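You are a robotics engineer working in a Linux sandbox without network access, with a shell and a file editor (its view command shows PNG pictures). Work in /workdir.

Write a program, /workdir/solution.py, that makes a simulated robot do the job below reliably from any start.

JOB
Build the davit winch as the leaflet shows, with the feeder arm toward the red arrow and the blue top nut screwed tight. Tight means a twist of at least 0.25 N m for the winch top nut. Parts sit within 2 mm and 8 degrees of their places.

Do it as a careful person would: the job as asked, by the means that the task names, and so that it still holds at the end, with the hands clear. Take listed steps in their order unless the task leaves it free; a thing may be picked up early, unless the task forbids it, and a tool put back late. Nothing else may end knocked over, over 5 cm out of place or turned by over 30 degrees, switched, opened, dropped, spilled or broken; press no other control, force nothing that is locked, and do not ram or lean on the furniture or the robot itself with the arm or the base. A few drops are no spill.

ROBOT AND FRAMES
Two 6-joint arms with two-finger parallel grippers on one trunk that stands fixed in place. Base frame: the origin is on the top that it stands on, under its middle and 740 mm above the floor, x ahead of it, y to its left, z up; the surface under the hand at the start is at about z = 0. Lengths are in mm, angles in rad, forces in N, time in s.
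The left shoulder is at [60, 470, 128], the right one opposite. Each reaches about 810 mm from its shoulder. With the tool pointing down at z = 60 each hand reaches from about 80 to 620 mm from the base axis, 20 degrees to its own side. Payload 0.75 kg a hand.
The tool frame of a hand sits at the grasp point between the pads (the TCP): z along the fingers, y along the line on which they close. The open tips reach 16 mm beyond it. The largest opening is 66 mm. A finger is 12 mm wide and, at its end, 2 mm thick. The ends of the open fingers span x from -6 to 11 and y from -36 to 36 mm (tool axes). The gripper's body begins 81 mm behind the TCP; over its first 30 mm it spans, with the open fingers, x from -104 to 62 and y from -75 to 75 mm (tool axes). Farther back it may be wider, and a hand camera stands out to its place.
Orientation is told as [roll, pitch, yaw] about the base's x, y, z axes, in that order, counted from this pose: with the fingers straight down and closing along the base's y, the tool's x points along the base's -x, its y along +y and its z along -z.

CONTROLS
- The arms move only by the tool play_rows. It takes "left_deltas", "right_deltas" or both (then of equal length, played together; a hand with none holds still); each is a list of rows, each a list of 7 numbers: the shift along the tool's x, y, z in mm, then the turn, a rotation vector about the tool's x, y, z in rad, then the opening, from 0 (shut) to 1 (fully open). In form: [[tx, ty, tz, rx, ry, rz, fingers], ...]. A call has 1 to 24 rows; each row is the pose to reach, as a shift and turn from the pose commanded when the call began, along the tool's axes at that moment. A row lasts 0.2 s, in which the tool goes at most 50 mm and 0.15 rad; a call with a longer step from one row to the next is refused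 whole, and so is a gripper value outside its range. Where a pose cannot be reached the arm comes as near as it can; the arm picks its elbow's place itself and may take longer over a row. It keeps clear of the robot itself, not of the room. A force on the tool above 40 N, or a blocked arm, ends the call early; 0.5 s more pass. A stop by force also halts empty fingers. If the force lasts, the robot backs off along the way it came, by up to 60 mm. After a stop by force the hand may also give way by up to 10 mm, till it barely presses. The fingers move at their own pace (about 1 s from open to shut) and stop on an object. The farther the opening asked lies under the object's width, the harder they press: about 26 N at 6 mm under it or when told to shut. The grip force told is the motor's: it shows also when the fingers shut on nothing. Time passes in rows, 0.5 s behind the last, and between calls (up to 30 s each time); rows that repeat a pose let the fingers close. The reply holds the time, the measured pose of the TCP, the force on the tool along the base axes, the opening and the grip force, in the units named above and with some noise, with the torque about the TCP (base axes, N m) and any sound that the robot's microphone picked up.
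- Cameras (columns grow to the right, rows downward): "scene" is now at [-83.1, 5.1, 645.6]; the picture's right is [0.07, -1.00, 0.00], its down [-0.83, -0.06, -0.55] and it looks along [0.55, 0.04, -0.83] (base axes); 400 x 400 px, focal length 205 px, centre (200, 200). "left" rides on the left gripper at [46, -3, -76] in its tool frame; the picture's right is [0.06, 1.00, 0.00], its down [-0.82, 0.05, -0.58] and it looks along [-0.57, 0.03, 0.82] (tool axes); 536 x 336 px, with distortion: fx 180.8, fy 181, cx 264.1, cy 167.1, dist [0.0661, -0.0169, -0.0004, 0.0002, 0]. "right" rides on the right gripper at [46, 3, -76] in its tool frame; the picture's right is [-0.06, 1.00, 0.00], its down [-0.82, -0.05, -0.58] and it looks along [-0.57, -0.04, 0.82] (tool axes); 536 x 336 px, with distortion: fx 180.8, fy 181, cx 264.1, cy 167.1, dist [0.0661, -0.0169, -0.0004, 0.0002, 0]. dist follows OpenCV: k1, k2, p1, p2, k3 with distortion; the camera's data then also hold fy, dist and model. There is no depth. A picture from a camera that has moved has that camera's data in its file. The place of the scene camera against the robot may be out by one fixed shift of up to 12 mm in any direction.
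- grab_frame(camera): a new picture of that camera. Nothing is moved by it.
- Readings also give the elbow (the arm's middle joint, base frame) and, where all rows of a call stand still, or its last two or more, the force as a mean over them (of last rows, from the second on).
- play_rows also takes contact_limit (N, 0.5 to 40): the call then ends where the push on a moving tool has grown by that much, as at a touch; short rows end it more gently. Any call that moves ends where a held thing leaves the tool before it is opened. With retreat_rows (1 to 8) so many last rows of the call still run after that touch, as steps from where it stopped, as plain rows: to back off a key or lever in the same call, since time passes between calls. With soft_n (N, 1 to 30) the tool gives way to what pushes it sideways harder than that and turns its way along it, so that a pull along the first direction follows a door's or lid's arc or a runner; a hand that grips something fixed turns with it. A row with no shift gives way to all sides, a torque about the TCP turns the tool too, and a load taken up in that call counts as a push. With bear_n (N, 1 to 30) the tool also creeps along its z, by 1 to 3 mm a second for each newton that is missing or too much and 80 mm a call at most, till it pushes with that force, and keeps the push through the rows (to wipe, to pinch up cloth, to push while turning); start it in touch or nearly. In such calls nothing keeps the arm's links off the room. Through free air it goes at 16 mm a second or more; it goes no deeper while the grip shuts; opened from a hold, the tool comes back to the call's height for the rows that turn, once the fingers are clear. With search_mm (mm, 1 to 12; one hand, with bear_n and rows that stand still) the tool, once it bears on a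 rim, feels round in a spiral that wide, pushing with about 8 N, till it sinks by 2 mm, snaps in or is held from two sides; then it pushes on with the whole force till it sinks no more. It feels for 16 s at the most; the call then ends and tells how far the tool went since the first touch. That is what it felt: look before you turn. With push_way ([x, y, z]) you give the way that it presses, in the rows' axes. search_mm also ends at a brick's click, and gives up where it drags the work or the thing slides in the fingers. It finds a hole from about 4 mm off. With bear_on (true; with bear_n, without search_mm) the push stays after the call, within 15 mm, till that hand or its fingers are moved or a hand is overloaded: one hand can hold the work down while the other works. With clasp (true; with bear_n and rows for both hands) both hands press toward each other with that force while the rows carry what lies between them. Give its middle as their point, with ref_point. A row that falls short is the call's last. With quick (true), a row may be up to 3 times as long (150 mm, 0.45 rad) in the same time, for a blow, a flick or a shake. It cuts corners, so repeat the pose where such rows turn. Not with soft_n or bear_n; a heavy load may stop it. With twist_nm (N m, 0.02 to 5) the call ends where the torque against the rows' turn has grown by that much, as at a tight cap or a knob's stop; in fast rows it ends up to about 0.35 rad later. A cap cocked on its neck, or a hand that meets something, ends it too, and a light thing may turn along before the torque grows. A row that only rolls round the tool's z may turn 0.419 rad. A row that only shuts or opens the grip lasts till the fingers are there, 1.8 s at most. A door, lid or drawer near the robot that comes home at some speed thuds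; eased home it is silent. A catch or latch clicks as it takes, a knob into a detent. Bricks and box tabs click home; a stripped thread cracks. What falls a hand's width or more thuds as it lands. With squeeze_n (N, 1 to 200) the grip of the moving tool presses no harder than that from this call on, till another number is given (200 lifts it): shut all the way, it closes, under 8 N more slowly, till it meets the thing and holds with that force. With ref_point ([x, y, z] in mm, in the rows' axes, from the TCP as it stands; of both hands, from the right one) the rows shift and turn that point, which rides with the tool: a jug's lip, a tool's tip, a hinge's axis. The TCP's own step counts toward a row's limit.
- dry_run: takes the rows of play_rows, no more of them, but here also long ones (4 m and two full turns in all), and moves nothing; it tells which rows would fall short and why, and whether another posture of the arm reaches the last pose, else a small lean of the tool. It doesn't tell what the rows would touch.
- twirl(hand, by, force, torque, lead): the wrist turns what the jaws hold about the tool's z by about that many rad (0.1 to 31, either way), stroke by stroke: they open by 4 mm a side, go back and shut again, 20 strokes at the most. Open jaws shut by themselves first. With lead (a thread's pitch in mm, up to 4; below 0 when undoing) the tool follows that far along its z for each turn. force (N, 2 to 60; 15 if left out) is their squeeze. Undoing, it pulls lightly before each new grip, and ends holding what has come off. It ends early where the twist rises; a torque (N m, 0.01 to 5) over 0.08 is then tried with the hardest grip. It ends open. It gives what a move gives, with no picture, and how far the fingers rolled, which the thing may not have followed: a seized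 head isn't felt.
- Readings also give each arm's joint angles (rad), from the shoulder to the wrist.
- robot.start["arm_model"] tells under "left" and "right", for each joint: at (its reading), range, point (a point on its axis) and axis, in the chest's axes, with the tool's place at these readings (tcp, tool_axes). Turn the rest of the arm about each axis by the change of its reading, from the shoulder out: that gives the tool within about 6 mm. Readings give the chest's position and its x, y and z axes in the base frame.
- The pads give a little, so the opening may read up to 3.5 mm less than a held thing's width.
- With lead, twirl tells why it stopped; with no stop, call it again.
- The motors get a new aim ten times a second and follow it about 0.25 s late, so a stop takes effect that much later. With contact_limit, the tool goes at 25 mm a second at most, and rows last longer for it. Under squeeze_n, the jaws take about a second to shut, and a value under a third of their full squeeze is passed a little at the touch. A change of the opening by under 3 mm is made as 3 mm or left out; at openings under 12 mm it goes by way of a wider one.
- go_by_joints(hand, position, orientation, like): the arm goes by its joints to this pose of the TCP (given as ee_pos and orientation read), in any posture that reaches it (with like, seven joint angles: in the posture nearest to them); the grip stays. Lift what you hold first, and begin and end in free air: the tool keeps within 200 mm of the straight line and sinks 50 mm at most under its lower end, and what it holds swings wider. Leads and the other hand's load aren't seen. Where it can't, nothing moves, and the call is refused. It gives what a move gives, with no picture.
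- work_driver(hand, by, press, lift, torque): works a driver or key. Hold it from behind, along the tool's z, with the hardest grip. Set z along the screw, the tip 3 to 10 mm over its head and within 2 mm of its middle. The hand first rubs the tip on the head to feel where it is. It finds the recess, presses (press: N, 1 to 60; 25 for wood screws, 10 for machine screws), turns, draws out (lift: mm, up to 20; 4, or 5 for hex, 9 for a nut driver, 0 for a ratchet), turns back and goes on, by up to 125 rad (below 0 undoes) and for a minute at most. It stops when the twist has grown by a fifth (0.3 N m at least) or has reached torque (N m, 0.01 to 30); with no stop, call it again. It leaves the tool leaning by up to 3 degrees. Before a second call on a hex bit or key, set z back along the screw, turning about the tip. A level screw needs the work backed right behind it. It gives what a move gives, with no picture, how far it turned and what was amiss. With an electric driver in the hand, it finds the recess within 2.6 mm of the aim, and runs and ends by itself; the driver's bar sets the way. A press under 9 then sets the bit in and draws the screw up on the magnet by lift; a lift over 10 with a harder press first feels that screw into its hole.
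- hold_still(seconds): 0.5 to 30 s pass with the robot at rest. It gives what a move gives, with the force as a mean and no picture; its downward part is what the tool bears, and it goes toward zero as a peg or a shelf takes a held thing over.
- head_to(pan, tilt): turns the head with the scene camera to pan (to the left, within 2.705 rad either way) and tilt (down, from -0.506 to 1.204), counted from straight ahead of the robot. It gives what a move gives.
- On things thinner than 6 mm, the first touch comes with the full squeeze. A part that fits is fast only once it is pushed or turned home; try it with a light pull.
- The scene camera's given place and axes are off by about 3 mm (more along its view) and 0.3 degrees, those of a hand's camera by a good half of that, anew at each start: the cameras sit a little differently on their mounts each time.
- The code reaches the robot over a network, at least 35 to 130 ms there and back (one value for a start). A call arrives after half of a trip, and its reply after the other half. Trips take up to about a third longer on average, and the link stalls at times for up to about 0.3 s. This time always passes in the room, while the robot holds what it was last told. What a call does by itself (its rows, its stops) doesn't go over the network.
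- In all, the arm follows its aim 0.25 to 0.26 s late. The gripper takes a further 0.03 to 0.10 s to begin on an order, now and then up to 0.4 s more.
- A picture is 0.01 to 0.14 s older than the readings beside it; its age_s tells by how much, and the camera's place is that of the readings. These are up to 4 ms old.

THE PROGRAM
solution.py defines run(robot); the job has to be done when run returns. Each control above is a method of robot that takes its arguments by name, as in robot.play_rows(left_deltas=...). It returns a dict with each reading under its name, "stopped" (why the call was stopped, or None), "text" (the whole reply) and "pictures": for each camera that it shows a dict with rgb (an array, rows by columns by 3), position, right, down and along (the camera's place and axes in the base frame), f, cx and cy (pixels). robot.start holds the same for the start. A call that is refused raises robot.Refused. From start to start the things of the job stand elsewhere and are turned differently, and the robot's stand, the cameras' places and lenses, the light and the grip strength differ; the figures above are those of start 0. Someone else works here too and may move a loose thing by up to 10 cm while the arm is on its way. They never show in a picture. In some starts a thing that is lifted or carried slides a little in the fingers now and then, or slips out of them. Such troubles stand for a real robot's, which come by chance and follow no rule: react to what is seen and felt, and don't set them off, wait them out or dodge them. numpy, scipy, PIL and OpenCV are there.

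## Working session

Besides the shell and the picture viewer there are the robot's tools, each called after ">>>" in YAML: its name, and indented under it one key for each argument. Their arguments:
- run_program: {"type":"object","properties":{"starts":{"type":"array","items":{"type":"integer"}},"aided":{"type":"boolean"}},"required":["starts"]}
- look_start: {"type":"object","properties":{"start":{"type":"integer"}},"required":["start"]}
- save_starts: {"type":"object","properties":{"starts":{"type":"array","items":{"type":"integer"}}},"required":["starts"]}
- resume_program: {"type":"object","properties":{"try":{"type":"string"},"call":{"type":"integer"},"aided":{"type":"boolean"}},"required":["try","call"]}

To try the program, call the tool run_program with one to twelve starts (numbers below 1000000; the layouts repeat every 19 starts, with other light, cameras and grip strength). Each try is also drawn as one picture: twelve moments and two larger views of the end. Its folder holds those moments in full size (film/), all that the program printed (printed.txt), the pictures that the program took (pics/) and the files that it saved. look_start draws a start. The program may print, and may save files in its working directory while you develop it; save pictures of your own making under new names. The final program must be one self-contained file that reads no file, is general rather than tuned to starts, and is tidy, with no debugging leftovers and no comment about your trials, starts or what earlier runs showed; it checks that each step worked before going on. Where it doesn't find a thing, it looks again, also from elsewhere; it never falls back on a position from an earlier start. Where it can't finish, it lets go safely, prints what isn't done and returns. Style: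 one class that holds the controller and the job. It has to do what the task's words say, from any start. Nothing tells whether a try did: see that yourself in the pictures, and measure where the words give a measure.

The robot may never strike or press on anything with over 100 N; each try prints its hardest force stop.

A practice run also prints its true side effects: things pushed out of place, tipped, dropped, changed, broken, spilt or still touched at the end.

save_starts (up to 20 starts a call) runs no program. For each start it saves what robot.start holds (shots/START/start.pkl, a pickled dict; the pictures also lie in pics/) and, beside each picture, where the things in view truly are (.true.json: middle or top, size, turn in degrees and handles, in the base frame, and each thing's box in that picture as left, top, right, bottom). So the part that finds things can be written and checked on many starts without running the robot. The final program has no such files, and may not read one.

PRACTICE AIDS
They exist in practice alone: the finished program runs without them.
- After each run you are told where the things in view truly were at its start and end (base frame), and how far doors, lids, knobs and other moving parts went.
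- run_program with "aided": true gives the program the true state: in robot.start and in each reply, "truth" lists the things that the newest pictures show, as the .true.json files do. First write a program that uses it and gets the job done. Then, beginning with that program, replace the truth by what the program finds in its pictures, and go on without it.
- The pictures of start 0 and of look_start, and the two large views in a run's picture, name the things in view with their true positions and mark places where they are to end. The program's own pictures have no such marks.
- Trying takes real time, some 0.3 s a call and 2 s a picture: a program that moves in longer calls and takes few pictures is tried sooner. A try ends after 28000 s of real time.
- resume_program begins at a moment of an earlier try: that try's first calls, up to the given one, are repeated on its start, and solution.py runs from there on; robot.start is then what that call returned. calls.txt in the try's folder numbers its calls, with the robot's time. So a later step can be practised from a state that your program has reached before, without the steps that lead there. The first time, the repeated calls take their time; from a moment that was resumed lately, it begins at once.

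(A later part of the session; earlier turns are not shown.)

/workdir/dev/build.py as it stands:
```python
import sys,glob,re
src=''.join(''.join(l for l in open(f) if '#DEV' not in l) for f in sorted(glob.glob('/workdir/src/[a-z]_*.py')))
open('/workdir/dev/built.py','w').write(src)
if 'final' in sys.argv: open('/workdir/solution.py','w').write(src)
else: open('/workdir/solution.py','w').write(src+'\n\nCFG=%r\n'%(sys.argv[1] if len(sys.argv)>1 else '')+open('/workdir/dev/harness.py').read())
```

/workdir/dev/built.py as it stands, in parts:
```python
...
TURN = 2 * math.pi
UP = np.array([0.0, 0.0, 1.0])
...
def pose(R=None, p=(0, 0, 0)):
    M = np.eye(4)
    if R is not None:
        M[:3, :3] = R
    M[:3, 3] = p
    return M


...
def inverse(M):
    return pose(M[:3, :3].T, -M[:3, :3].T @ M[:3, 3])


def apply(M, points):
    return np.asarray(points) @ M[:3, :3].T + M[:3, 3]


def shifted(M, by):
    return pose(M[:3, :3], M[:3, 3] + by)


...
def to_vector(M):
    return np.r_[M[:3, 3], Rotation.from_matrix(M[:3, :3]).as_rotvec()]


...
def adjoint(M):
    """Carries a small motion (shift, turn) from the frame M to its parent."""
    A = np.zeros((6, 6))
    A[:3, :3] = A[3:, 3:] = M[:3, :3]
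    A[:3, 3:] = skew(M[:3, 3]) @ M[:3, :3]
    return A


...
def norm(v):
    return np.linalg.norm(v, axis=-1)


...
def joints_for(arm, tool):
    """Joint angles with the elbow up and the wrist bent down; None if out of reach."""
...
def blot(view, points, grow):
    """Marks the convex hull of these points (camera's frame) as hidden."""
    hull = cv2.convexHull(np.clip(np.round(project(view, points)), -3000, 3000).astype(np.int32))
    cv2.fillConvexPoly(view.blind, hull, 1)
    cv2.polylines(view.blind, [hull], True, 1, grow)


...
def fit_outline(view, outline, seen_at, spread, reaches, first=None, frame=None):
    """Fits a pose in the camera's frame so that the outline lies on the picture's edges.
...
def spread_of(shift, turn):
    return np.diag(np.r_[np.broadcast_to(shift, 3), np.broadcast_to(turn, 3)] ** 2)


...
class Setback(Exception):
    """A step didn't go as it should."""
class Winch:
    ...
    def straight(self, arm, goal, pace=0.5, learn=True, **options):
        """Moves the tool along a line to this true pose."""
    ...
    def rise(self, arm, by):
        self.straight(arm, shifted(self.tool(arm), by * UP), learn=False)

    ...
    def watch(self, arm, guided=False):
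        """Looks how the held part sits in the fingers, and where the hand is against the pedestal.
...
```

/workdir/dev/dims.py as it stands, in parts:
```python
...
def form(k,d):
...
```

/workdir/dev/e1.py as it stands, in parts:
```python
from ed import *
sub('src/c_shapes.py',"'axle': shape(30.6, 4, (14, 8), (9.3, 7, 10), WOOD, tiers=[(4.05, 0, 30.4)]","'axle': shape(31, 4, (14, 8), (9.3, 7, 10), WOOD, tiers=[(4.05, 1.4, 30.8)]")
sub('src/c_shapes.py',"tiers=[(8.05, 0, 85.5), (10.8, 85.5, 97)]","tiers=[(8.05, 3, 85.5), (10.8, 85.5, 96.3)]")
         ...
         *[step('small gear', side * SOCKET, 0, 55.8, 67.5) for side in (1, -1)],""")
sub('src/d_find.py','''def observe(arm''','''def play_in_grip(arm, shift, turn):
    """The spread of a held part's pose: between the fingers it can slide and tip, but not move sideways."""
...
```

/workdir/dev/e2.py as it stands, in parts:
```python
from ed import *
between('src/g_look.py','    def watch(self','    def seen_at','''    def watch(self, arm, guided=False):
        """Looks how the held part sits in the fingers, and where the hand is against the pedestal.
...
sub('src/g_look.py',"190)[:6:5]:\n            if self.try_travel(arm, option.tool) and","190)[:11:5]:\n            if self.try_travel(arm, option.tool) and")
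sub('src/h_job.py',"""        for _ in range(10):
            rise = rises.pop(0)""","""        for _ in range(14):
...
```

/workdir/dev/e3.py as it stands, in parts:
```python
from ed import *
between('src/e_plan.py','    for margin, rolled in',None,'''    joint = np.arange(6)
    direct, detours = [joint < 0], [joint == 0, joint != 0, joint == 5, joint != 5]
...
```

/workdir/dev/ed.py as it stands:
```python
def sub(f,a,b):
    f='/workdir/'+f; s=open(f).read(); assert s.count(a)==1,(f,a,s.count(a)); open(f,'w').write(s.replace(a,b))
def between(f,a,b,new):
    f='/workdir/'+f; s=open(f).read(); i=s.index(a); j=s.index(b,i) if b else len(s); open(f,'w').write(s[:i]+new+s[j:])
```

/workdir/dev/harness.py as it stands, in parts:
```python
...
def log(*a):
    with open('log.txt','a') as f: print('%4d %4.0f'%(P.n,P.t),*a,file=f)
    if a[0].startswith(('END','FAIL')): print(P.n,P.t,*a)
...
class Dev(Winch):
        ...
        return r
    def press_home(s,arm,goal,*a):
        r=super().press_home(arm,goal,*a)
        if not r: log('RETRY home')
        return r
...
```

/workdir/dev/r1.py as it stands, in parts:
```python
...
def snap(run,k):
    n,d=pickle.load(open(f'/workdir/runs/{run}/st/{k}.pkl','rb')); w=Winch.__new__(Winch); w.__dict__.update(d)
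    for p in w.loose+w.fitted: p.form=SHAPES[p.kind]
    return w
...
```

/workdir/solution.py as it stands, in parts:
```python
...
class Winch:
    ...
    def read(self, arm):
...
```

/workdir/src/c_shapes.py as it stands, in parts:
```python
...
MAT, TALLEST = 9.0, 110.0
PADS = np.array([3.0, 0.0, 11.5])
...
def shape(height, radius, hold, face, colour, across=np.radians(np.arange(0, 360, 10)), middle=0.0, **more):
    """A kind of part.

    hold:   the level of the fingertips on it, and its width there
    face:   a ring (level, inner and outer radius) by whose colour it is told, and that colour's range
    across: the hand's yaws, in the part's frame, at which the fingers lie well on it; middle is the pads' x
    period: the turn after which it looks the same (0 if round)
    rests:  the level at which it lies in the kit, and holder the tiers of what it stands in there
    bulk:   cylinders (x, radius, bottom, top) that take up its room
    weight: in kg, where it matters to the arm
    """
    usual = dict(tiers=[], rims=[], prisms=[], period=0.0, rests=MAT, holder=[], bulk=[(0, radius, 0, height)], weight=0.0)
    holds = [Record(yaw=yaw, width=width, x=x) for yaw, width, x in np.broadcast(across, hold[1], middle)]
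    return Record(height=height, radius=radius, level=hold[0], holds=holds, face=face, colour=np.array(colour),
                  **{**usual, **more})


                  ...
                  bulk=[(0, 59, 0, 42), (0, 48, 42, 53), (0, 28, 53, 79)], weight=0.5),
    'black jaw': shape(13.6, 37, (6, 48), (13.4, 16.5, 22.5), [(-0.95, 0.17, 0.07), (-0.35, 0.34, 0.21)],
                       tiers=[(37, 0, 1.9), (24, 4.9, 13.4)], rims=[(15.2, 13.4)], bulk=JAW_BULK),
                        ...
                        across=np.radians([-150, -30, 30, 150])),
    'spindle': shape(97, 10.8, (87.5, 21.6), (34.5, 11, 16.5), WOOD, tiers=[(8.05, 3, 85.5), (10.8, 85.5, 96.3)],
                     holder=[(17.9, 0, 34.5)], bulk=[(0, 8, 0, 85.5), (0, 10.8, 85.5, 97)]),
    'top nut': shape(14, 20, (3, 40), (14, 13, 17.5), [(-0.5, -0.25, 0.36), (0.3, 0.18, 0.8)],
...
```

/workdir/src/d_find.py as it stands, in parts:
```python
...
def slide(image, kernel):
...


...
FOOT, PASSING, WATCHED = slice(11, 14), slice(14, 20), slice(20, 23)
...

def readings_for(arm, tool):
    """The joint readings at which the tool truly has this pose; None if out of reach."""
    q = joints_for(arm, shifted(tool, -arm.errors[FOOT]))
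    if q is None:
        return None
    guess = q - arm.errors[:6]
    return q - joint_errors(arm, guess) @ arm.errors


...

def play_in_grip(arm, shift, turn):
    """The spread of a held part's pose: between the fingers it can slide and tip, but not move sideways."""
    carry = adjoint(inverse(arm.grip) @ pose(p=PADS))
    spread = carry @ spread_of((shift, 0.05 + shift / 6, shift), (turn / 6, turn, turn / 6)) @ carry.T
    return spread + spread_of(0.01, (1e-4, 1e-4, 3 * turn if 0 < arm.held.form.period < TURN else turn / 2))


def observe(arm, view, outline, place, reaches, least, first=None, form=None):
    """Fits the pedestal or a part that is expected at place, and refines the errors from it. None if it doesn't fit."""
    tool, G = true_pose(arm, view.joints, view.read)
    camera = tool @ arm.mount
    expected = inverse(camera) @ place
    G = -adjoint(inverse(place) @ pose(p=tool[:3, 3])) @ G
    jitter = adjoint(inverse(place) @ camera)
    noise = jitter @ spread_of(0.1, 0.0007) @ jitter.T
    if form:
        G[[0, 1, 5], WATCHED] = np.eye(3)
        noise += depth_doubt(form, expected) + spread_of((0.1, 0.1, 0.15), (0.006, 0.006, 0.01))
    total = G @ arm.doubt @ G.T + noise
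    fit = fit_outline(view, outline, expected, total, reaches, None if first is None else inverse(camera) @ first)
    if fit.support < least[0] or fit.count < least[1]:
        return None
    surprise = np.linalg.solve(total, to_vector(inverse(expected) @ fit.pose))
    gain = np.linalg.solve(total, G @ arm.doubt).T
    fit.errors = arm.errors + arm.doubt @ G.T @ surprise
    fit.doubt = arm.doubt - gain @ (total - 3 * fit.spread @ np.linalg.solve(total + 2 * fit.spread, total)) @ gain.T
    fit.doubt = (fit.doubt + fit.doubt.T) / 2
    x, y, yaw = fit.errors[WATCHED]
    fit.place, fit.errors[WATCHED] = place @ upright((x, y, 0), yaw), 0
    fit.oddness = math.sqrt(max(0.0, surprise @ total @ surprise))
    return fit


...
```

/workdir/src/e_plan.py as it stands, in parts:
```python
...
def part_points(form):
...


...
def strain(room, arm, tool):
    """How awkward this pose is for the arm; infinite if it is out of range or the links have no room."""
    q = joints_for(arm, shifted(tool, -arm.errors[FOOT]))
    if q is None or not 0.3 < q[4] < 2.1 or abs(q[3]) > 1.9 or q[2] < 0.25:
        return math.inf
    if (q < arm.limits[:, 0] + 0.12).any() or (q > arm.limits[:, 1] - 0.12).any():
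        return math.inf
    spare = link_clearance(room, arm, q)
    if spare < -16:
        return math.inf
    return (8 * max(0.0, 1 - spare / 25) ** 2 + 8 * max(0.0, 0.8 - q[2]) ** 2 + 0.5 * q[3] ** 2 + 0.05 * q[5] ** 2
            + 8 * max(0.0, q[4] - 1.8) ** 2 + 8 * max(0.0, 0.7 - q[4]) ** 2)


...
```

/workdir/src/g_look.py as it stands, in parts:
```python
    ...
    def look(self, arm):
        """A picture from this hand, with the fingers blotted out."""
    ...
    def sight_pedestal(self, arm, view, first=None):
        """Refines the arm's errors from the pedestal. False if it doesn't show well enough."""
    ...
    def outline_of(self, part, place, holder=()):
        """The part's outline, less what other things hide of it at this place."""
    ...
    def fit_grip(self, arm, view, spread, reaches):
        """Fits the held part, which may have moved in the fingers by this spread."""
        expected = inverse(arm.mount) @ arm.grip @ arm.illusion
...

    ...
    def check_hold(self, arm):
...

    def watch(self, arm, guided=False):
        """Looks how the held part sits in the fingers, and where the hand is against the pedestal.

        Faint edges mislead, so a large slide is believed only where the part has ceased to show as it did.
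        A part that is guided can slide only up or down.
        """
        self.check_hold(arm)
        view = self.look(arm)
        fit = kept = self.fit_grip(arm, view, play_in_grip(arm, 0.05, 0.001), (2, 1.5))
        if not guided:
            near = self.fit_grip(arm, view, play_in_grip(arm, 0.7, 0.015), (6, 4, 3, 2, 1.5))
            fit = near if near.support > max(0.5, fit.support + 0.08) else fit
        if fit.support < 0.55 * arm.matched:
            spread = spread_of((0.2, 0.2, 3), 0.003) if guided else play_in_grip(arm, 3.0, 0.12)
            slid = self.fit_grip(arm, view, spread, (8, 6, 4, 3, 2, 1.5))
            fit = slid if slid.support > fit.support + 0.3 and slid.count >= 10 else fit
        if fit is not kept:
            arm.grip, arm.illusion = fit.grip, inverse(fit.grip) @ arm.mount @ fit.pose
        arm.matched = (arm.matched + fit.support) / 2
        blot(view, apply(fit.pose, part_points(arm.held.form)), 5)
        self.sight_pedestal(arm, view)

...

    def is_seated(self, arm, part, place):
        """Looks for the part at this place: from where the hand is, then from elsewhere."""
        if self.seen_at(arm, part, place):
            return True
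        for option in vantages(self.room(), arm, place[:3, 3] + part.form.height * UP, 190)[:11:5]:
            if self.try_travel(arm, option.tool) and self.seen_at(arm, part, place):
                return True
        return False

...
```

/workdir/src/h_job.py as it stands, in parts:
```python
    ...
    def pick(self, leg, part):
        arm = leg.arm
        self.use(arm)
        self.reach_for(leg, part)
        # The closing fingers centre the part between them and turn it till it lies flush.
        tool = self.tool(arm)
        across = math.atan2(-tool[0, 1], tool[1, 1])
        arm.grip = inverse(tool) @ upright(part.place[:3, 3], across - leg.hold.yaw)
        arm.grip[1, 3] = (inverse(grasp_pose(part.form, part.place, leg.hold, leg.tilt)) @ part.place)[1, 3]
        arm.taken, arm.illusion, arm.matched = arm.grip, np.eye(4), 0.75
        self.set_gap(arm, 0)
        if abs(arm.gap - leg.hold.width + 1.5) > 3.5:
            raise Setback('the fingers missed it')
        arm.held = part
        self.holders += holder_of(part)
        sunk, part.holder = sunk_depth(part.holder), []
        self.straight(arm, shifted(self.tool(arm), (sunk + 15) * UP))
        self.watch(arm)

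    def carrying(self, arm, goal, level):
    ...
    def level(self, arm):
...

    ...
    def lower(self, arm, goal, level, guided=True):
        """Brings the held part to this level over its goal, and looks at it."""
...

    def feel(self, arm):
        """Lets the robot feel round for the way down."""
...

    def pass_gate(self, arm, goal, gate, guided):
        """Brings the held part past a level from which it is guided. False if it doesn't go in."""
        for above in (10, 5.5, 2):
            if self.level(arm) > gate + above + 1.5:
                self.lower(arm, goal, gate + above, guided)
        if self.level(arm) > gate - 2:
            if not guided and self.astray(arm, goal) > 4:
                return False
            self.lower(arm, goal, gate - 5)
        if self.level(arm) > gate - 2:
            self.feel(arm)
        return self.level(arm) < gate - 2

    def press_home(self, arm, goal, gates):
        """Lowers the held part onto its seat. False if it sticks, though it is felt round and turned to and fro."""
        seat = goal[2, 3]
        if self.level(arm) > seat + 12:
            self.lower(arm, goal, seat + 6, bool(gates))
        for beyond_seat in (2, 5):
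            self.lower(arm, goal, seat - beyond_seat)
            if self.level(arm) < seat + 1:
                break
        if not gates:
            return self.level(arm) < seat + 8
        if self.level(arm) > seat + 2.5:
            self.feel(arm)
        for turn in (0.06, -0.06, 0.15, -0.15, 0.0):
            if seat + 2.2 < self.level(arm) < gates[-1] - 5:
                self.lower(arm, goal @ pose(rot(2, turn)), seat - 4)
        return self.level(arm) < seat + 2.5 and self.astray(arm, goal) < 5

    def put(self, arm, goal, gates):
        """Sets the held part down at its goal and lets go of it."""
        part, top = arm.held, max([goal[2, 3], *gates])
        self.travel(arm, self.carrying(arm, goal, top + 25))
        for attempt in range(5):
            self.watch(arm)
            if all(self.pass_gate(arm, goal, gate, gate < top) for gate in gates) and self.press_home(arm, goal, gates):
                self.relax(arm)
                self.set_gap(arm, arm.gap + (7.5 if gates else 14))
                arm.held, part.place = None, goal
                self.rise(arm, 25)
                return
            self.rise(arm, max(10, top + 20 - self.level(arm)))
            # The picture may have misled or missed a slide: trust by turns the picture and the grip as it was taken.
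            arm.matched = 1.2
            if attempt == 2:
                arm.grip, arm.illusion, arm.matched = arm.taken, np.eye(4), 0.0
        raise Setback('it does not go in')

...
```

```bash
cd /workdir; rm -rf src_020; cp -r src src_020; cat dev/s5.py; cat dev/off.py; python3 - <<'E'
import re,glob,collections
R=collections.defaultdict(list)
for f in sorted(glob.glob('runs/020_*/log.txt')+glob.glob('runs/019_*/log.txt')):
    kind=None; last=None
    for l in open(f):
        m=re.search(r'PLAN (.*?) (left|right)',l)
        if m: kind=m.group(1); last=None
        m=re.search(r'lower ([\d.]+) -> ([\d.]+)',l)
        if m:
            a,b=map(float,m.groups())
            if last and last-a>15 and a>20: R[kind].append(round(b-a,1))
            last=b
for k,v in R.items(): print(k,sorted(v))
E
```

```text
from off import *
import re,collections,os,multiprocessing as mp
def test(w,a,v,part,place,top,yaw=.01):
    full=w.outline_of(part,place)
    def out(e):
        x=full(e); return x[x[:,2]>part.form.height-top]
    ex=inverse(v.camera)@place
    f=fit_outline(v,out,ex,spread_of((.7,.7,2),(.01,.01,yaw)),(5,4,3,2,1.5)); off=to_vector(inverse(ex)@f.pose)
    return f.support*(norm(off[:2])<2.5 and abs(off[2])<3),f.count
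def one(run):
    L=open(f'/workdir/runs/{run}/log.txt').read().split('\n'); k=-1; out=[]
    for l in L:
        m=re.search(r'SNAP (\d\d)$',l)
        if m: k=int(m[1])
        if re.search(r' (UN)?SEEN ',l):
            n=int(l.split()[0]); w,a,v=loadv(run,n); w.sight_pedestal(a,v)
            part=[p for p in w.loose if p.kind==STEPS[k].kind and norm((p.place-w.goal)[:3,3])<1]
            if not part: continue
            part=part[0]; truth=not((run,k) in (('020_start15',16),('020_start25',16),('019_start1',2)))
            out.append((part.kind,truth,run,n,[test(w,a,v,part,w.goal,*t) for t in VAR]))
            if k<17 and truth:
                st=STEPS[k+1]; nxt=Record(kind=st.kind,form=SHAPES[st.kind],holder=[],place=w.pedestal@st.seat)
                out.append((st.kind,False,run,n,[test(w,a,v,nxt,nxt.place,*t) for t in VAR]))
    return out
VAR=[(200,),(200,.06),(9,.06),(4,.06)]
if __name__=='__main__':
    runs=[f.split('/')[-2] for r in sys.argv[1:] for f in sorted(glob.glob('/workdir/runs/%s_start*/log.txt'%r))]
    with mp.Pool(2) as p: R=sum(p.map(one,runs),[])
    pickle.dump(R,open('/tmp/s5.pkl','wb'))
    for kind in SHAPES:
        print(kind)
        for i,t in enumerate(VAR):
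            pos=sorted(r[4][i] for r in R if r[0]==kind and r[1]); neg=sorted(r[4][i] for r in R if r[0]==kind and not r[1])
            print('   ',t,'pos',' '.join('%.2f/%d'%x for x in pos[:4]),'med %.2f/%d'%pos[len(pos)//2],' neg',' '.join('%.2f/%d'%x for x in neg[-4:]))
import sys,glob,pickle,time; sys.path[:0]=['/workdir/dev','/workdir/src']
from built import *
import vis0
np.set_printoptions(precision=2,suppress=True,linewidth=200)
IDX=[0,1,3,4,5,6]
def toolpose(rep,h): return pose(Rotation.from_euler('xyz',rep[h+'_orientation']).as_matrix()@POINTING_DOWN,rep[h+'_ee_pos'])
def mkarm(S,h):
    a=arm_dimensions(S['arm_model'][h],np.array([0,0,128.])); a.name=h
    a.given=inverse(toolpose(S,h))@camera_pose(S['pictures'][h])
    r=fit_outline(make_view(S['pictures'][h]),lambda eye:finger_outline(66),inverse(a.given),spread_of([1.3,1.3,2],.002),(12,7,4,2,2),frame=np.eye(4))
    a.mount=inverse(r.pose); a.errors=np.zeros(23); a.doubt=np.diag(ERROR_SPREAD**2); a.q=None
    return a
def mkview(a,p):
    v=make_view(p); v.read=v.camera@inverse(a.given); v.joints=joints_for(a,v.read)
    if v.joints is None: v.joints=np.array(p['rep'][a.name+'_joint angles'])[IDX]*([-1,1,1,-1,1,-1] if a.name=='left' else 1)
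    mask_fingers(v,a.mount,p['rep'][a.name+'_finger_gap']); aim(a,v); return v
def aim(a,v): v.camera=true_pose(a,v.joints,v.read)[0]@a.mount
PED=upright([357.3,74.3,0],math.pi/4)
def overlay(v,items,sc=2):
    im=None
    for M,out in items:
        e=out(inverse(M)[:3,3]); P=apply(M,e[:,:3]); uv=project(v,P); ok=(P[:,2]>15)&in_sight(v,uv)
        im=vis0.draw({'rgb':v.rgb},uv[ok],sc,img=im)
    return im
def loadv(run,n):
    d,name,v=pickle.load(open(f'/workdir/runs/{run}/vw/{int(n):04d}.pkl','rb')); w=Winch.__new__(Winch); w.__dict__.update(d)
    for p in w.loose+w.fitted: p.form=SHAPES[p.kind]
    a=[a for a in w.arms if a.name==name][0]; v=Record(**v); v.soft=cv2.GaussianBlur(v.rgb.astype(np.float32),(0,0),.6); v.blind=np.zeros(v.rgb.shape[:2],np.uint8); mask_fingers(v,a.mount,a.gap)
    return w,a,v
def zoom(v,items,c=(264,122),h=40,S=400,blind=True):
    sc=S/(2*h); im=cv2.warpAffine(v.rgb,np.array([[sc,0,(h-c[0])*sc],[0,sc,(h-c[1])*sc]]),(S,S),flags=cv2.INTER_CUBIC); im=(255*(im/255.)**.65).astype(np.uint8)
    for i,(M,out) in enumerate(items):
        e=out(inverse(M)[:3,3]); Q=apply(M,e[:,:3]); uv=project(v,Q); ok=(Q[:,2]>15)&(in_sight(v,uv) if blind else True)
        for u in uv[ok]: cv2.circle(im,tuple(np.round((u-c+h)*sc*4).astype(int).tolist()),5,[(0,255,255),(255,0,255),(255,255,0)][i%3],-1,cv2.LINE_AA,2)
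    return np.ascontiguousarray(im[::-1,::-1])
def sheet(ims,cols=4,f='/tmp/m1.png'):
    ims=ims+[0*ims[0]]*(-len(ims)%cols); vis0.save(f,np.vstack([np.hstack(ims[i:i+cols]) for i in range(0,len(ims),cols)]))
thrust ring [-1.2, -1.2, -1.0, -0.9, -0.7, -0.7, -0.6, -0.6, -0.3, -0.2, 0.0, 0.6, 1.2, 1.4, 1.8, 1.9, 2.1]
bearing [-3.3, -2.3, -1.6, -1.4, -1.1, -0.5, -0.4, -0.2, -0.1, 0.0, 0.0, 0.2, 0.3, 0.3, 0.3, 0.4, 0.5, 0.6, 0.6, 0.7, 0.7, 1.1, 1.2, 1.4, 1.5, 1.7, 1.8, 1.8, 2.1, 2.3, 2.3, 2.6, 4.3, 7.5, 7.8]
spacer [-2.9, -1.6, -1.2, -1.0, -0.6, -0.5, -0.2, 0.2, 0.6, 0.9, 0.9, 1.2, 1.6, 1.8, 1.9, 2.1]
drum [-3.0, -0.7, -0.4, -0.2, 0.5, 0.7, 0.7, 0.7, 1.0, 1.1, 1.5, 1.5, 1.6, 1.7, 1.7, 2.1, 2.2, 2.3, 2.4, 2.4, 2.5, 2.6, 3.0, 3.2, 3.2, 3.3, 3.4, 3.6, 3.9, 4.0, 4.0, 4.3]
spindle [-3.7, -2.6, -2.0, -1.9, -1.8, -1.3, -0.4, 0.1, 0.2, 0.6, 2.2, 2.5, 2.7, 2.7, 6.5, 9.4, 16.0, 16.6, 20.3, 33.6, 35.6]
large gear [1.8, 1.8, 2.1]
grey jaw [2.2]
feeder arm [1.6, 1.9]
black jaw [2.3]
```

```bash
cd /workdir/dev; python3 - <<'E'
from ed import *
# staged descent
sub('src/h_job.py','''    def pass_gate(self, arm, goal, gate, guided):
        """Brings the held part past a level from which it is guided. False if it doesn't go in."""
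        for above in (10, 5.5, 2):
''','''    def sink(self, arm, goal, level):
        """Lowers a guided part by stages, so that a snag is noticed before the fingers slide. False if it sticks."""
        for aim in [*np.arange(self.level(arm) - 12, level + 6, -24), level]:
            if self.level(arm) > aim + 4:
                self.lower(arm, goal, aim)
            if self.level(arm) > aim + 7:
                self.feel(arm)
            if self.level(arm) > aim + 7:
                return False
        return True

    def pass_gate(self, arm, goal, gate, guided):
        """Brings the held part past a level from which it is guided. False if it doesn't go in."""
        if guided and not self.sink(arm, goal, gate + 10):
            return False
        for above in (10, 5.5, 2):
''')
sub('src/h_job.py','''        if self.level(arm) > seat + 12:
            self.lower(arm, goal, seat + 6, bool(gates))
        for beyond_seat''','''        if not gates:
            self.lower(arm, goal, seat + 6, False)
        elif self.level(arm) > seat + 12 and not self.sink(arm, goal, seat + 6):
            return False
        for beyond_seat''')
sub('src/h_job.py','self.rise(arm, max(10, top + 20 - self.level(arm)))','self.rise(arm, max(10, top + 25 - self.level(arm)))')
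sub('src/h_job.py','''        self.straight(arm, shifted(self.tool(arm), (sunk + 15) * UP))
        self.watch(arm)
''','''        self.straight(arm, shifted(self.tool(arm), (3 * sunk + 15) * UP))
        self.watch(arm)
''')
# reach
sub('src/e_plan.py','8 * max(0.0, 0.8 - q[2]) ** 2','30 * max(0.0, 0.85 - q[2]) ** 2')
sub('src/d_find.py','''def readings_for(arm, tool):
    """The joint readings at which the tool truly has this pose; None if out of reach."""
    q = joints_for(arm, shifted(tool, -arm.errors[FOOT]))
''','''def within_reach(arm, tool):
    """The joint angles for this true pose; where the arm is a little short, the hand leans about the TCP."""
    tool = shifted(tool, -arm.errors[FOOT])
    for _ in range(30):
        wrist = tool[:3, 3] - arm.hand * tool[:3, 2] - arm.shoulder
        if norm(wrist) > arm.upper + arm.fore - 2:
            axis = np.cross(tool[:3, 2], wrist)
            tool = pose(cv2.Rodrigues(0.01 * axis / norm(axis))[0] @ tool[:3, :3], tool[:3, 3])
    return joints_for(arm, tool)


def readings_for(arm, tool):
    """The joint readings at which the tool truly has this pose; None if out of reach."""
    q = within_reach(arm, tool)
''')
E
grep -n "joints_for(arm, shifted" ../src/*.py; python3 - <<'E'
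import sys; sys.path.insert(0,'/workdir/dev')
from r1 import *
w=snap('020_start9','r0097'); a=w.arms[1]
print(a.upper,a.fore,a.bend,a.q,a.errors[:14])
for d in (0.5,2,3,5,10,20):
    span=a.upper+a.fore-d
    g=math.acos((a.upper**2+a.fore**2-span**2)/(2*a.upper*a.fore)); print(d,math.pi-g, 'q2~', (math.pi-g)+a.bend)
E
```

```text
../src/e_plan.py:92:    q = joints_for(arm, shifted(tool, -arm.errors[FOOT]))
../src/e_plan.py:173:        steps = [joints_for(arm, shifted(end, -arm.errors[FOOT]))]
../src/e_plan.py:176:            higher = joints_for(arm, shifted(end, rise * UP - arm.errors[FOOT]))
../src/e_plan.py:182:    ends = [joints_for(arm, shifted(end, -arm.errors[FOOT])) for end in (start, goal)]
305.83613259391046 300.0614936975419 0.1958350818217598 [ 0.78  1.19  0.29  0.77  1.6  -1.47] [ 0.    0.   -0.    0.01  0.03 -0.09  0.   -0.    0.    0.   -0.   10.39  3.1   0.34]
0.5 0.08126059101384131 q2~ 0.2770956728356011
2 0.16255475212422787 q2~ 0.35838983394598767
3 0.1991155343795743 q2~ 0.3949506162013341
5 0.2571279666922721 q2~ 0.4529630485140319
10 0.36388524425903723 q2~ 0.559720326080797
20 0.5153264887777129 q2~ 0.7111615705994727
```

```bash
cd /workdir/dev; python3 - <<'E'
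from ed import *
between('src/d_find.py','def play_in_grip(','def observe(','''def play_in_grip(arm, shift, turn):
    """The spread of a held part's pose, from its play about the pads along the tool's axes."""
    carry = adjoint(inverse(arm.grip) @ pose(p=PADS))
    spin = np.max(turn) * (3 if 0 < arm.held.form.period < TURN else 0.5)
    return carry @ spread_of(shift, turn) @ carry.T + spread_of(0.01, (1e-4, 1e-4, spin))


''')
between('src/g_look.py','    def watch(self','    def is_seated(','''    def watch(self, arm, guided=False, anew=False):
        """Looks how the held part sits in the fingers, and where the hand is against the pedestal.

        Faint edges mislead, so unless it is looked at anew, a slide is believed only where it fits far better.
        A part that is guided can slide only up or down.
        """
        self.check_hold(arm)
        view = self.look(arm)
        fit = kept = self.fit_grip(arm, view, play_in_grip(arm, 0.05, 0.001), (2, 1.5))
        if not guided:
            near = self.fit_grip(arm, view, play_in_grip(arm, (0.7, 0.3, 0.7), (0.01, 0.015, 0.005)), (6, 4, 3, 2, 1.5))
            fit = near if near.support > max(0.45, fit.support + (0.08 if anew else 0.22)) else fit
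        if anew or fit.support < 0.55 * arm.matched:
            spread = spread_of((0.2, 0.2, 3), 0.003) if guided else play_in_grip(arm, (3, 0.55, 3), (0.02, 0.12, 0.02))
            slid = self.fit_grip(arm, view, spread, (8, 6, 4, 3, 2, 1.5))
            fit = slid if slid.support > fit.support + 0.3 and slid.count >= 10 else fit
        if fit is not kept:
            arm.grip, arm.illusion = fit.grip, inverse(fit.grip) @ arm.mount @ fit.pose
        arm.matched = fit.support if anew else (arm.matched + fit.support) / 2
        blot(view, apply(fit.pose, part_points(arm.held.form)), 5)
        self.sight_pedestal(arm, view)

    def seen_at(self, arm, part, place):
        """Whether the hand's camera shows the top of the part at this place on the pedestal."""
        view, outline = self.look(arm), self.outline_of(part, place)
        self.sight_pedestal(arm, view)

        def top(eye):
            edges = outline(eye)
            return edges[edges[:, 2] > part.form.height - 9]

        expected = inverse(view.camera) @ place
        fit = fit_outline(view, top, expected, spread_of((0.7, 0.7, 2), (0.01, 0.01, 0.06)), (5, 4, 3, 2, 1.5))
        off = to_vector(inverse(expected) @ fit.pose)
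        return fit.support > 0.5 and fit.count > 11 and norm(off[:2]) < 2.5 and abs(off[2]) < 3

''')
sub('src/h_job.py','arm.taken, arm.illusion, arm.matched = arm.grip, np.eye(4), 0.75','arm.taken, arm.illusion = arm.grip, np.eye(4)')
sub('src/h_job.py','''(3 * sunk + 15) * UP))
        self.watch(arm)''','''(3 * sunk + 15) * UP))
        self.watch(arm, anew=True)''')
between('src/h_job.py','        for attempt in range(5):','            if all(self.pass_gate','''        for attempt in range(5):
            # The picture may have misled or missed a slide: trust by turns the picture and the grip as it was taken.
            if attempt == 3:
                arm.grip, arm.illusion, arm.matched = arm.taken, np.eye(4), 0.0
            self.watch(arm, anew=attempt not in (0, 3))
''')
between('src/h_job.py','''            # The picture may have misled or missed a slide: trust by turns the picture and the grip as it was taken.
            arm.matched = 1.2''',"        raise Setback('it does not go in')",'')
sub('src/c_shapes.py','(8.05, 3, 85.5)','(8.05, 4.2, 85.5)')
sub('src/e_plan.py','ends = [joints_for(arm, shifted(end, -arm.errors[FOOT])) for end in (start, goal)]','ends = [within_reach(arm, end) for end in (start, goal)]')
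sub('src/e_plan.py','steps = [joints_for(arm, shifted(end, -arm.errors[FOOT]))]','steps = [within_reach(arm, end)]')
sub('src/e_plan.py','higher = joints_for(arm, shifted(end, rise * UP - arm.errors[FOOT]))','higher = within_reach(arm, shifted(end, rise * UP))')
E
python3 build.py "draw=0"; sed -n '/def put(/,/def put_back/p' ../src/h_job.py; python3 s5.py 020 2>&1 | grep -v "(200\|(4, "
```

```text
    def put(self, arm, goal, gates):
        """Sets the held part down at its goal and lets go of it."""
        part, top = arm.held, max([goal[2, 3], *gates])
        self.travel(arm, self.carrying(arm, goal, top + 25))
        for attempt in range(5):
            # The picture may have misled or missed a slide: trust by turns the picture and the grip as it was taken.
            if attempt == 3:
                arm.grip, arm.illusion, arm.matched = arm.taken, np.eye(4), 0.0
            self.watch(arm, anew=attempt not in (0, 3))
            if all(self.pass_gate(arm, goal, gate, gate < top) for gate in gates) and self.press_home(arm, goal, gates):
                self.relax(arm)
                self.set_gap(arm, arm.gap + (7.5 if gates else 14))
                arm.held, part.place = None, goal
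                self.rise(arm, 25)
                return
            self.rise(arm, max(10, top + 25 - self.level(arm)))
        raise Setback('it does not go in')

    def put_back(self, arm):
pawl
    (9, 0.06) pos 0.60/29 0.71/34 0.71/34 0.73/35 med 0.85/41  neg 0.60/26 0.63/27 0.66/27 0.70/28
axle
    (9, 0.06) pos 0.67/16 0.71/17 0.71/17 0.79/19 med 0.88/21  neg 0.00/0 0.00/0 0.00/0 0.07/1
large gear
    (9, 0.06) pos 0.58/38 0.71/47 0.73/48 0.74/48 med 0.82/54  neg 0.00/0 0.00/0 0.00/0 0.00/0
small gear
    (9, 0.06) pos 0.69/37 0.72/39 0.76/41 0.78/42 med 0.83/45  neg 0.00/0 0.00/0 0.00/0 0.00/0
thrust ring
    (9, 0.06) pos 0.64/51 0.68/54 0.70/56 0.72/58 med 0.72/58  neg 0.20/10 0.24/12 0.24/12 0.24/12
bearing
    (9, 0.06) pos 0.64/36 0.66/37 0.68/38 0.70/39 med 0.73/41  neg 0.27/15 0.27/15 0.29/16 0.29/16
spacer
    (9, 0.06) pos 0.48/25 0.52/27 0.57/29 0.58/30 med 0.58/30  neg 0.39/20 0.43/22 0.47/24 0.47/24
drum
    (9, 0.06) pos 0.79/63 0.79/63 0.79/64 0.82/66 med 0.82/66  neg 0.36/29 0.37/30 0.39/31 0.39/32
black jaw
    (9, 0.06) pos 0.58/50 0.60/52 0.63/54 0.63/54 med 0.63/54  neg 0.11/9 0.12/10 0.17/14 0.17/14
grey jaw
    (9, 0.06) pos 0.50/59 0.56/66 0.57/66 0.58/64 med 0.58/64  neg 0.21/24 0.23/25 0.24/26 0.25/28
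feeder arm
    (9, 0.06) pos 0.67/54 0.69/56 0.72/58 0.72/58 med 0.72/58  neg 0.21/15 0.21/15 0.25/18 0.26/19
spindle
    (9, 0.06) pos 0.65/20 0.71/22 0.74/23 0.81/25 med 0.74/23  neg 0.48/15 0.48/15 0.48/15 0.55/17
top nut
    (9, 0.06) pos 0.59/43 0.66/48 0.68/50 0.79/58 med 0.85/62  neg 0.21/15 0.27/19 0.30/21 0.31/20
```

```bash
cd /workdir/dev; python3 - <<'E'
from ed import *
sub('src/g_look.py','return fit.support > 0.5 and fit.count > 11','return fit.support > part.form.shows and fit.count > 11')
sub('src/c_shapes.py','''    weight: in kg, where it matters to the arm
''','''    weight: in kg, where it matters to the arm
    shows:  the share of its upper edges that has to show when it is seated
''')
sub('src/c_shapes.py','''    usual = dict(tiers=[], rims=[], prisms=[], period=0.0, rests=MAT, holder=[], bulk=[(0, radius, 0, height)], weight=0.0)
''','''    usual = dict(tiers=[], rims=[], prisms=[], period=0.0, rests=MAT, holder=[], bulk=[(0, radius, 0, height)],
                 weight=0.0, shows=0.45)
''')
sub('src/c_shapes.py',"bulk=[(0, 8, 0, 85.5), (0, 10.8, 85.5, 97)]),","bulk=[(0, 8, 0, 85.5), (0, 10.8, 85.5, 97)], shows=0.6),")
sub('dev/harness.py','''    def press_home(s''','''    def sink(s,arm,goal,level):
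        r=super().sink(arm,goal,level)
        if not r: log('RETRY sink',level)
        return r
    def press_home(s''')
E
python3 build.py "draw=0"; (python3 p2.py 0 3 4 9 > /tmp/a.txt &  python3 p2.py 1 5 8 14 > /tmp/b.txt; wait); cat /tmp/a.txt /tmp/b.txt
```

```text
0 (np.float64(6.273023748149853), 'axle') [195. 258.] link 7 dist 86 slow 0.5 t 56 pawl:r36/5.0 RELAY pawl:r10/9.6 pawl:r36/4.6 axle:l20/0.9 axle:r20/0.9 large:l28/0.8 large:r28/0.7 small:l36/7.2(11) small:r20/3.8 thrus:l20/0.7 beari:l20/1.9 space:r28/4.3 beari:r28/3.2 drum:l10/0.0 black:l28/0.7 grey :l28/1.9(15) feede:l10/3.9 spind:l20/3.5 top n:l36/8.7(7) stroke left 4.4
3 (np.float64(7.119524462140918), 'axle') [132. 238.] link -6 dist 91 slow 0.7 t 68 pawl:r36/5.0 RELAY pawl:r10/9.6 pawl:r36/4.6 axle:l28/2.2(16) axle:r20/0.9 large:l36/4.4(10) large:r28/0.7 RELAY small:r10/10.4 small:l36/5.4(19) small:r20/3.8 thrus:r28/1.2 beari:l20/2.1 space:r28/4.3 beari:r36/3.5 drum:l10/0.0 black:l36/1.7 grey :l36/7.1(6) feede:l20/4.1 spind:l20/3.5 RELAY top n:l44/22.4(-6) top n:l20/0.1 stroke left 4.4
4 (np.float64(7.119524462140906), 'axle') [203. 280.] link 13 dist 84 slow 0.6 t 56 pawl:r36/5.0 RELAY pawl:r10/9.6 pawl:r36/4.6 axle:l28/1.2 axle:r20/0.9 large:l36/1.5 large:r28/0.7 small:l44/7.8(14) small:r20/3.8 thrus:l28/1.1 beari:l20/1.9 space:l28/3.8 beari:l0/2.6 drum:l10/0.0 black:l28/0.7 grey :l36/2.6 feede:l10/3.9 spind:l20/3.5 RELAY top n:l44/10.7(13) top n:l28/0.3 stroke left 4.4
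9 (np.float64(7.119524462140849), 'axle') [166. 230.] link 10 dist 89 slow 0.6 t 60 pawl:r36/5.0 RELAY pawl:r10/9.6 pawl:r36/4.6 axle:l28/1.2 axle:r20/0.9 large:l36/1.5 large:r28/0.7 small:l36/7.8(10) small:r20/3.8 thrus:l28/1.1 beari:l20/1.9 space:r28/4.3 beari:l0/2.6 drum:l10/0.0 black:l28/0.7 grey :l36/2.6 feede:l10/3.9 spind:l20/3.5 RELAY top n:l44/10.9(11) top n:l20/0.2 stroke left 4.4
1 (np.float64(7.119524462140951), 'axle') [150. 258.] link 1 dist 91 slow 0.5 t 61 pawl:r36/5.0 RELAY pawl:r10/9.6 pawl:r36/4.6 axle:l28/1.2 axle:r20/0.9 large:l36/2.4(17) large:r28/0.7 RELAY small:r10/10.2 small:l36/5.2 small:r20/3.8 thrus:r28/1.2 beari:l20/1.9 space:r28/4.3 beari:r28/3.2 drum:l10/0.0 black:l28/1.2(19) grey :l36/4.7(12) feede:l20/4.1 spind:l20/3.5 RELAY top n:l44/16.5(1) top n:l28/0.4 stroke left 4.4
5 (np.float64(7.119524462141002), 'axle') [174. 279.] link 0 dist 92 slow 0.6 t 69 pawl:r36/5.0 RELAY pawl:r10/9.6 pawl:r36/4.6 axle:l28/1.3 axle:r20/0.9 large:l36/2.7(15) large:r28/0.7 RELAY small:r10/10.4 small:l36/5.3 small:r20/3.8 thrus:r28/1.2 beari:l20/1.9 space:r28/4.3 beari:l0/2.8 drum:l10/0.0 black:l28/1.5(17) grey :l36/5.0(11) feede:l20/4.1 spind:l20/3.5 RELAY top n:l44/16.7(0) top n:l28/0.4 stroke left 4.4
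8 (np.float64(7.1195244621409595), 'axle') [153. 260.] link 6 dist 89 slow 0.7 t 63 pawl:r36/5.0 RELAY pawl:r10/9.6 pawl:r36/4.6 axle:l28/1.2 axle:r20/0.9 large:l36/1.7 large:r28/0.7 small:l44/8.8(11) small:r20/3.8 thrus:r28/1.2 beari:l20/1.9 space:r28/4.3 beari:r28/3.4 drum:l10/0.0 black:l28/0.8 grey :l36/3.3(18) feede:l10/3.9 spind:l20/3.5 RELAY top n:l44/13.8(6) top n:l28/0.6 stroke left 4.4
14 (np.float64(7.119524462140921), 'axle') [214. 293.] link -0 dist 81 slow 0.5 t 59 pawl:r36/5.0 RELAY pawl:r10/9.6 pawl:r36/4.6 axle:l28/1.2 axle:r20/0.9 large:l36/1.6 large:r28/0.7 small:l44/8.7(11) small:r20/3.8 thrus:l28/1.2 beari:l20/1.9 space:l28/4.2(19) beari:l0/2.8 drum:l10/0.0 black:l28/0.7 grey :l36/2.9 feede:l10/3.9 spind:l20/3.5 top n:l36/12.7(-0) stroke left 4.4
```

```bash
cd /workdir/dev; sed -i "s/shape(13.6, 37, (6, 48)/shape(13.6, 37, (5.5, 48)/" ../src/c_shapes.py; grep -n "5.5, 48" ../src/c_shapes.py; python3 build.py "draw=0"; python3 -c "import ast;ast.parse(open('/workdir/solution.py').read())"; df -h /workdir | tail -1; du -sh /workdir/runs
```

```text
74:    'black jaw': shape(13.6, 37, (5.5, 48), (13.4, 16.5, 22.5), [(-0.95, 0.17, 0.07), (-0.35, 0.34, 0.21)],
76:    'grey jaw': shape(13.6, 37, (5.5, 48), (13.4, 16.5, 22.5), [(-0.15, 0.17, 0.07), (0.7, 0.34, 0.21)],
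/dev/vda        252G  6.7G   75G   9% /
5.1G	/workdir/runs
```

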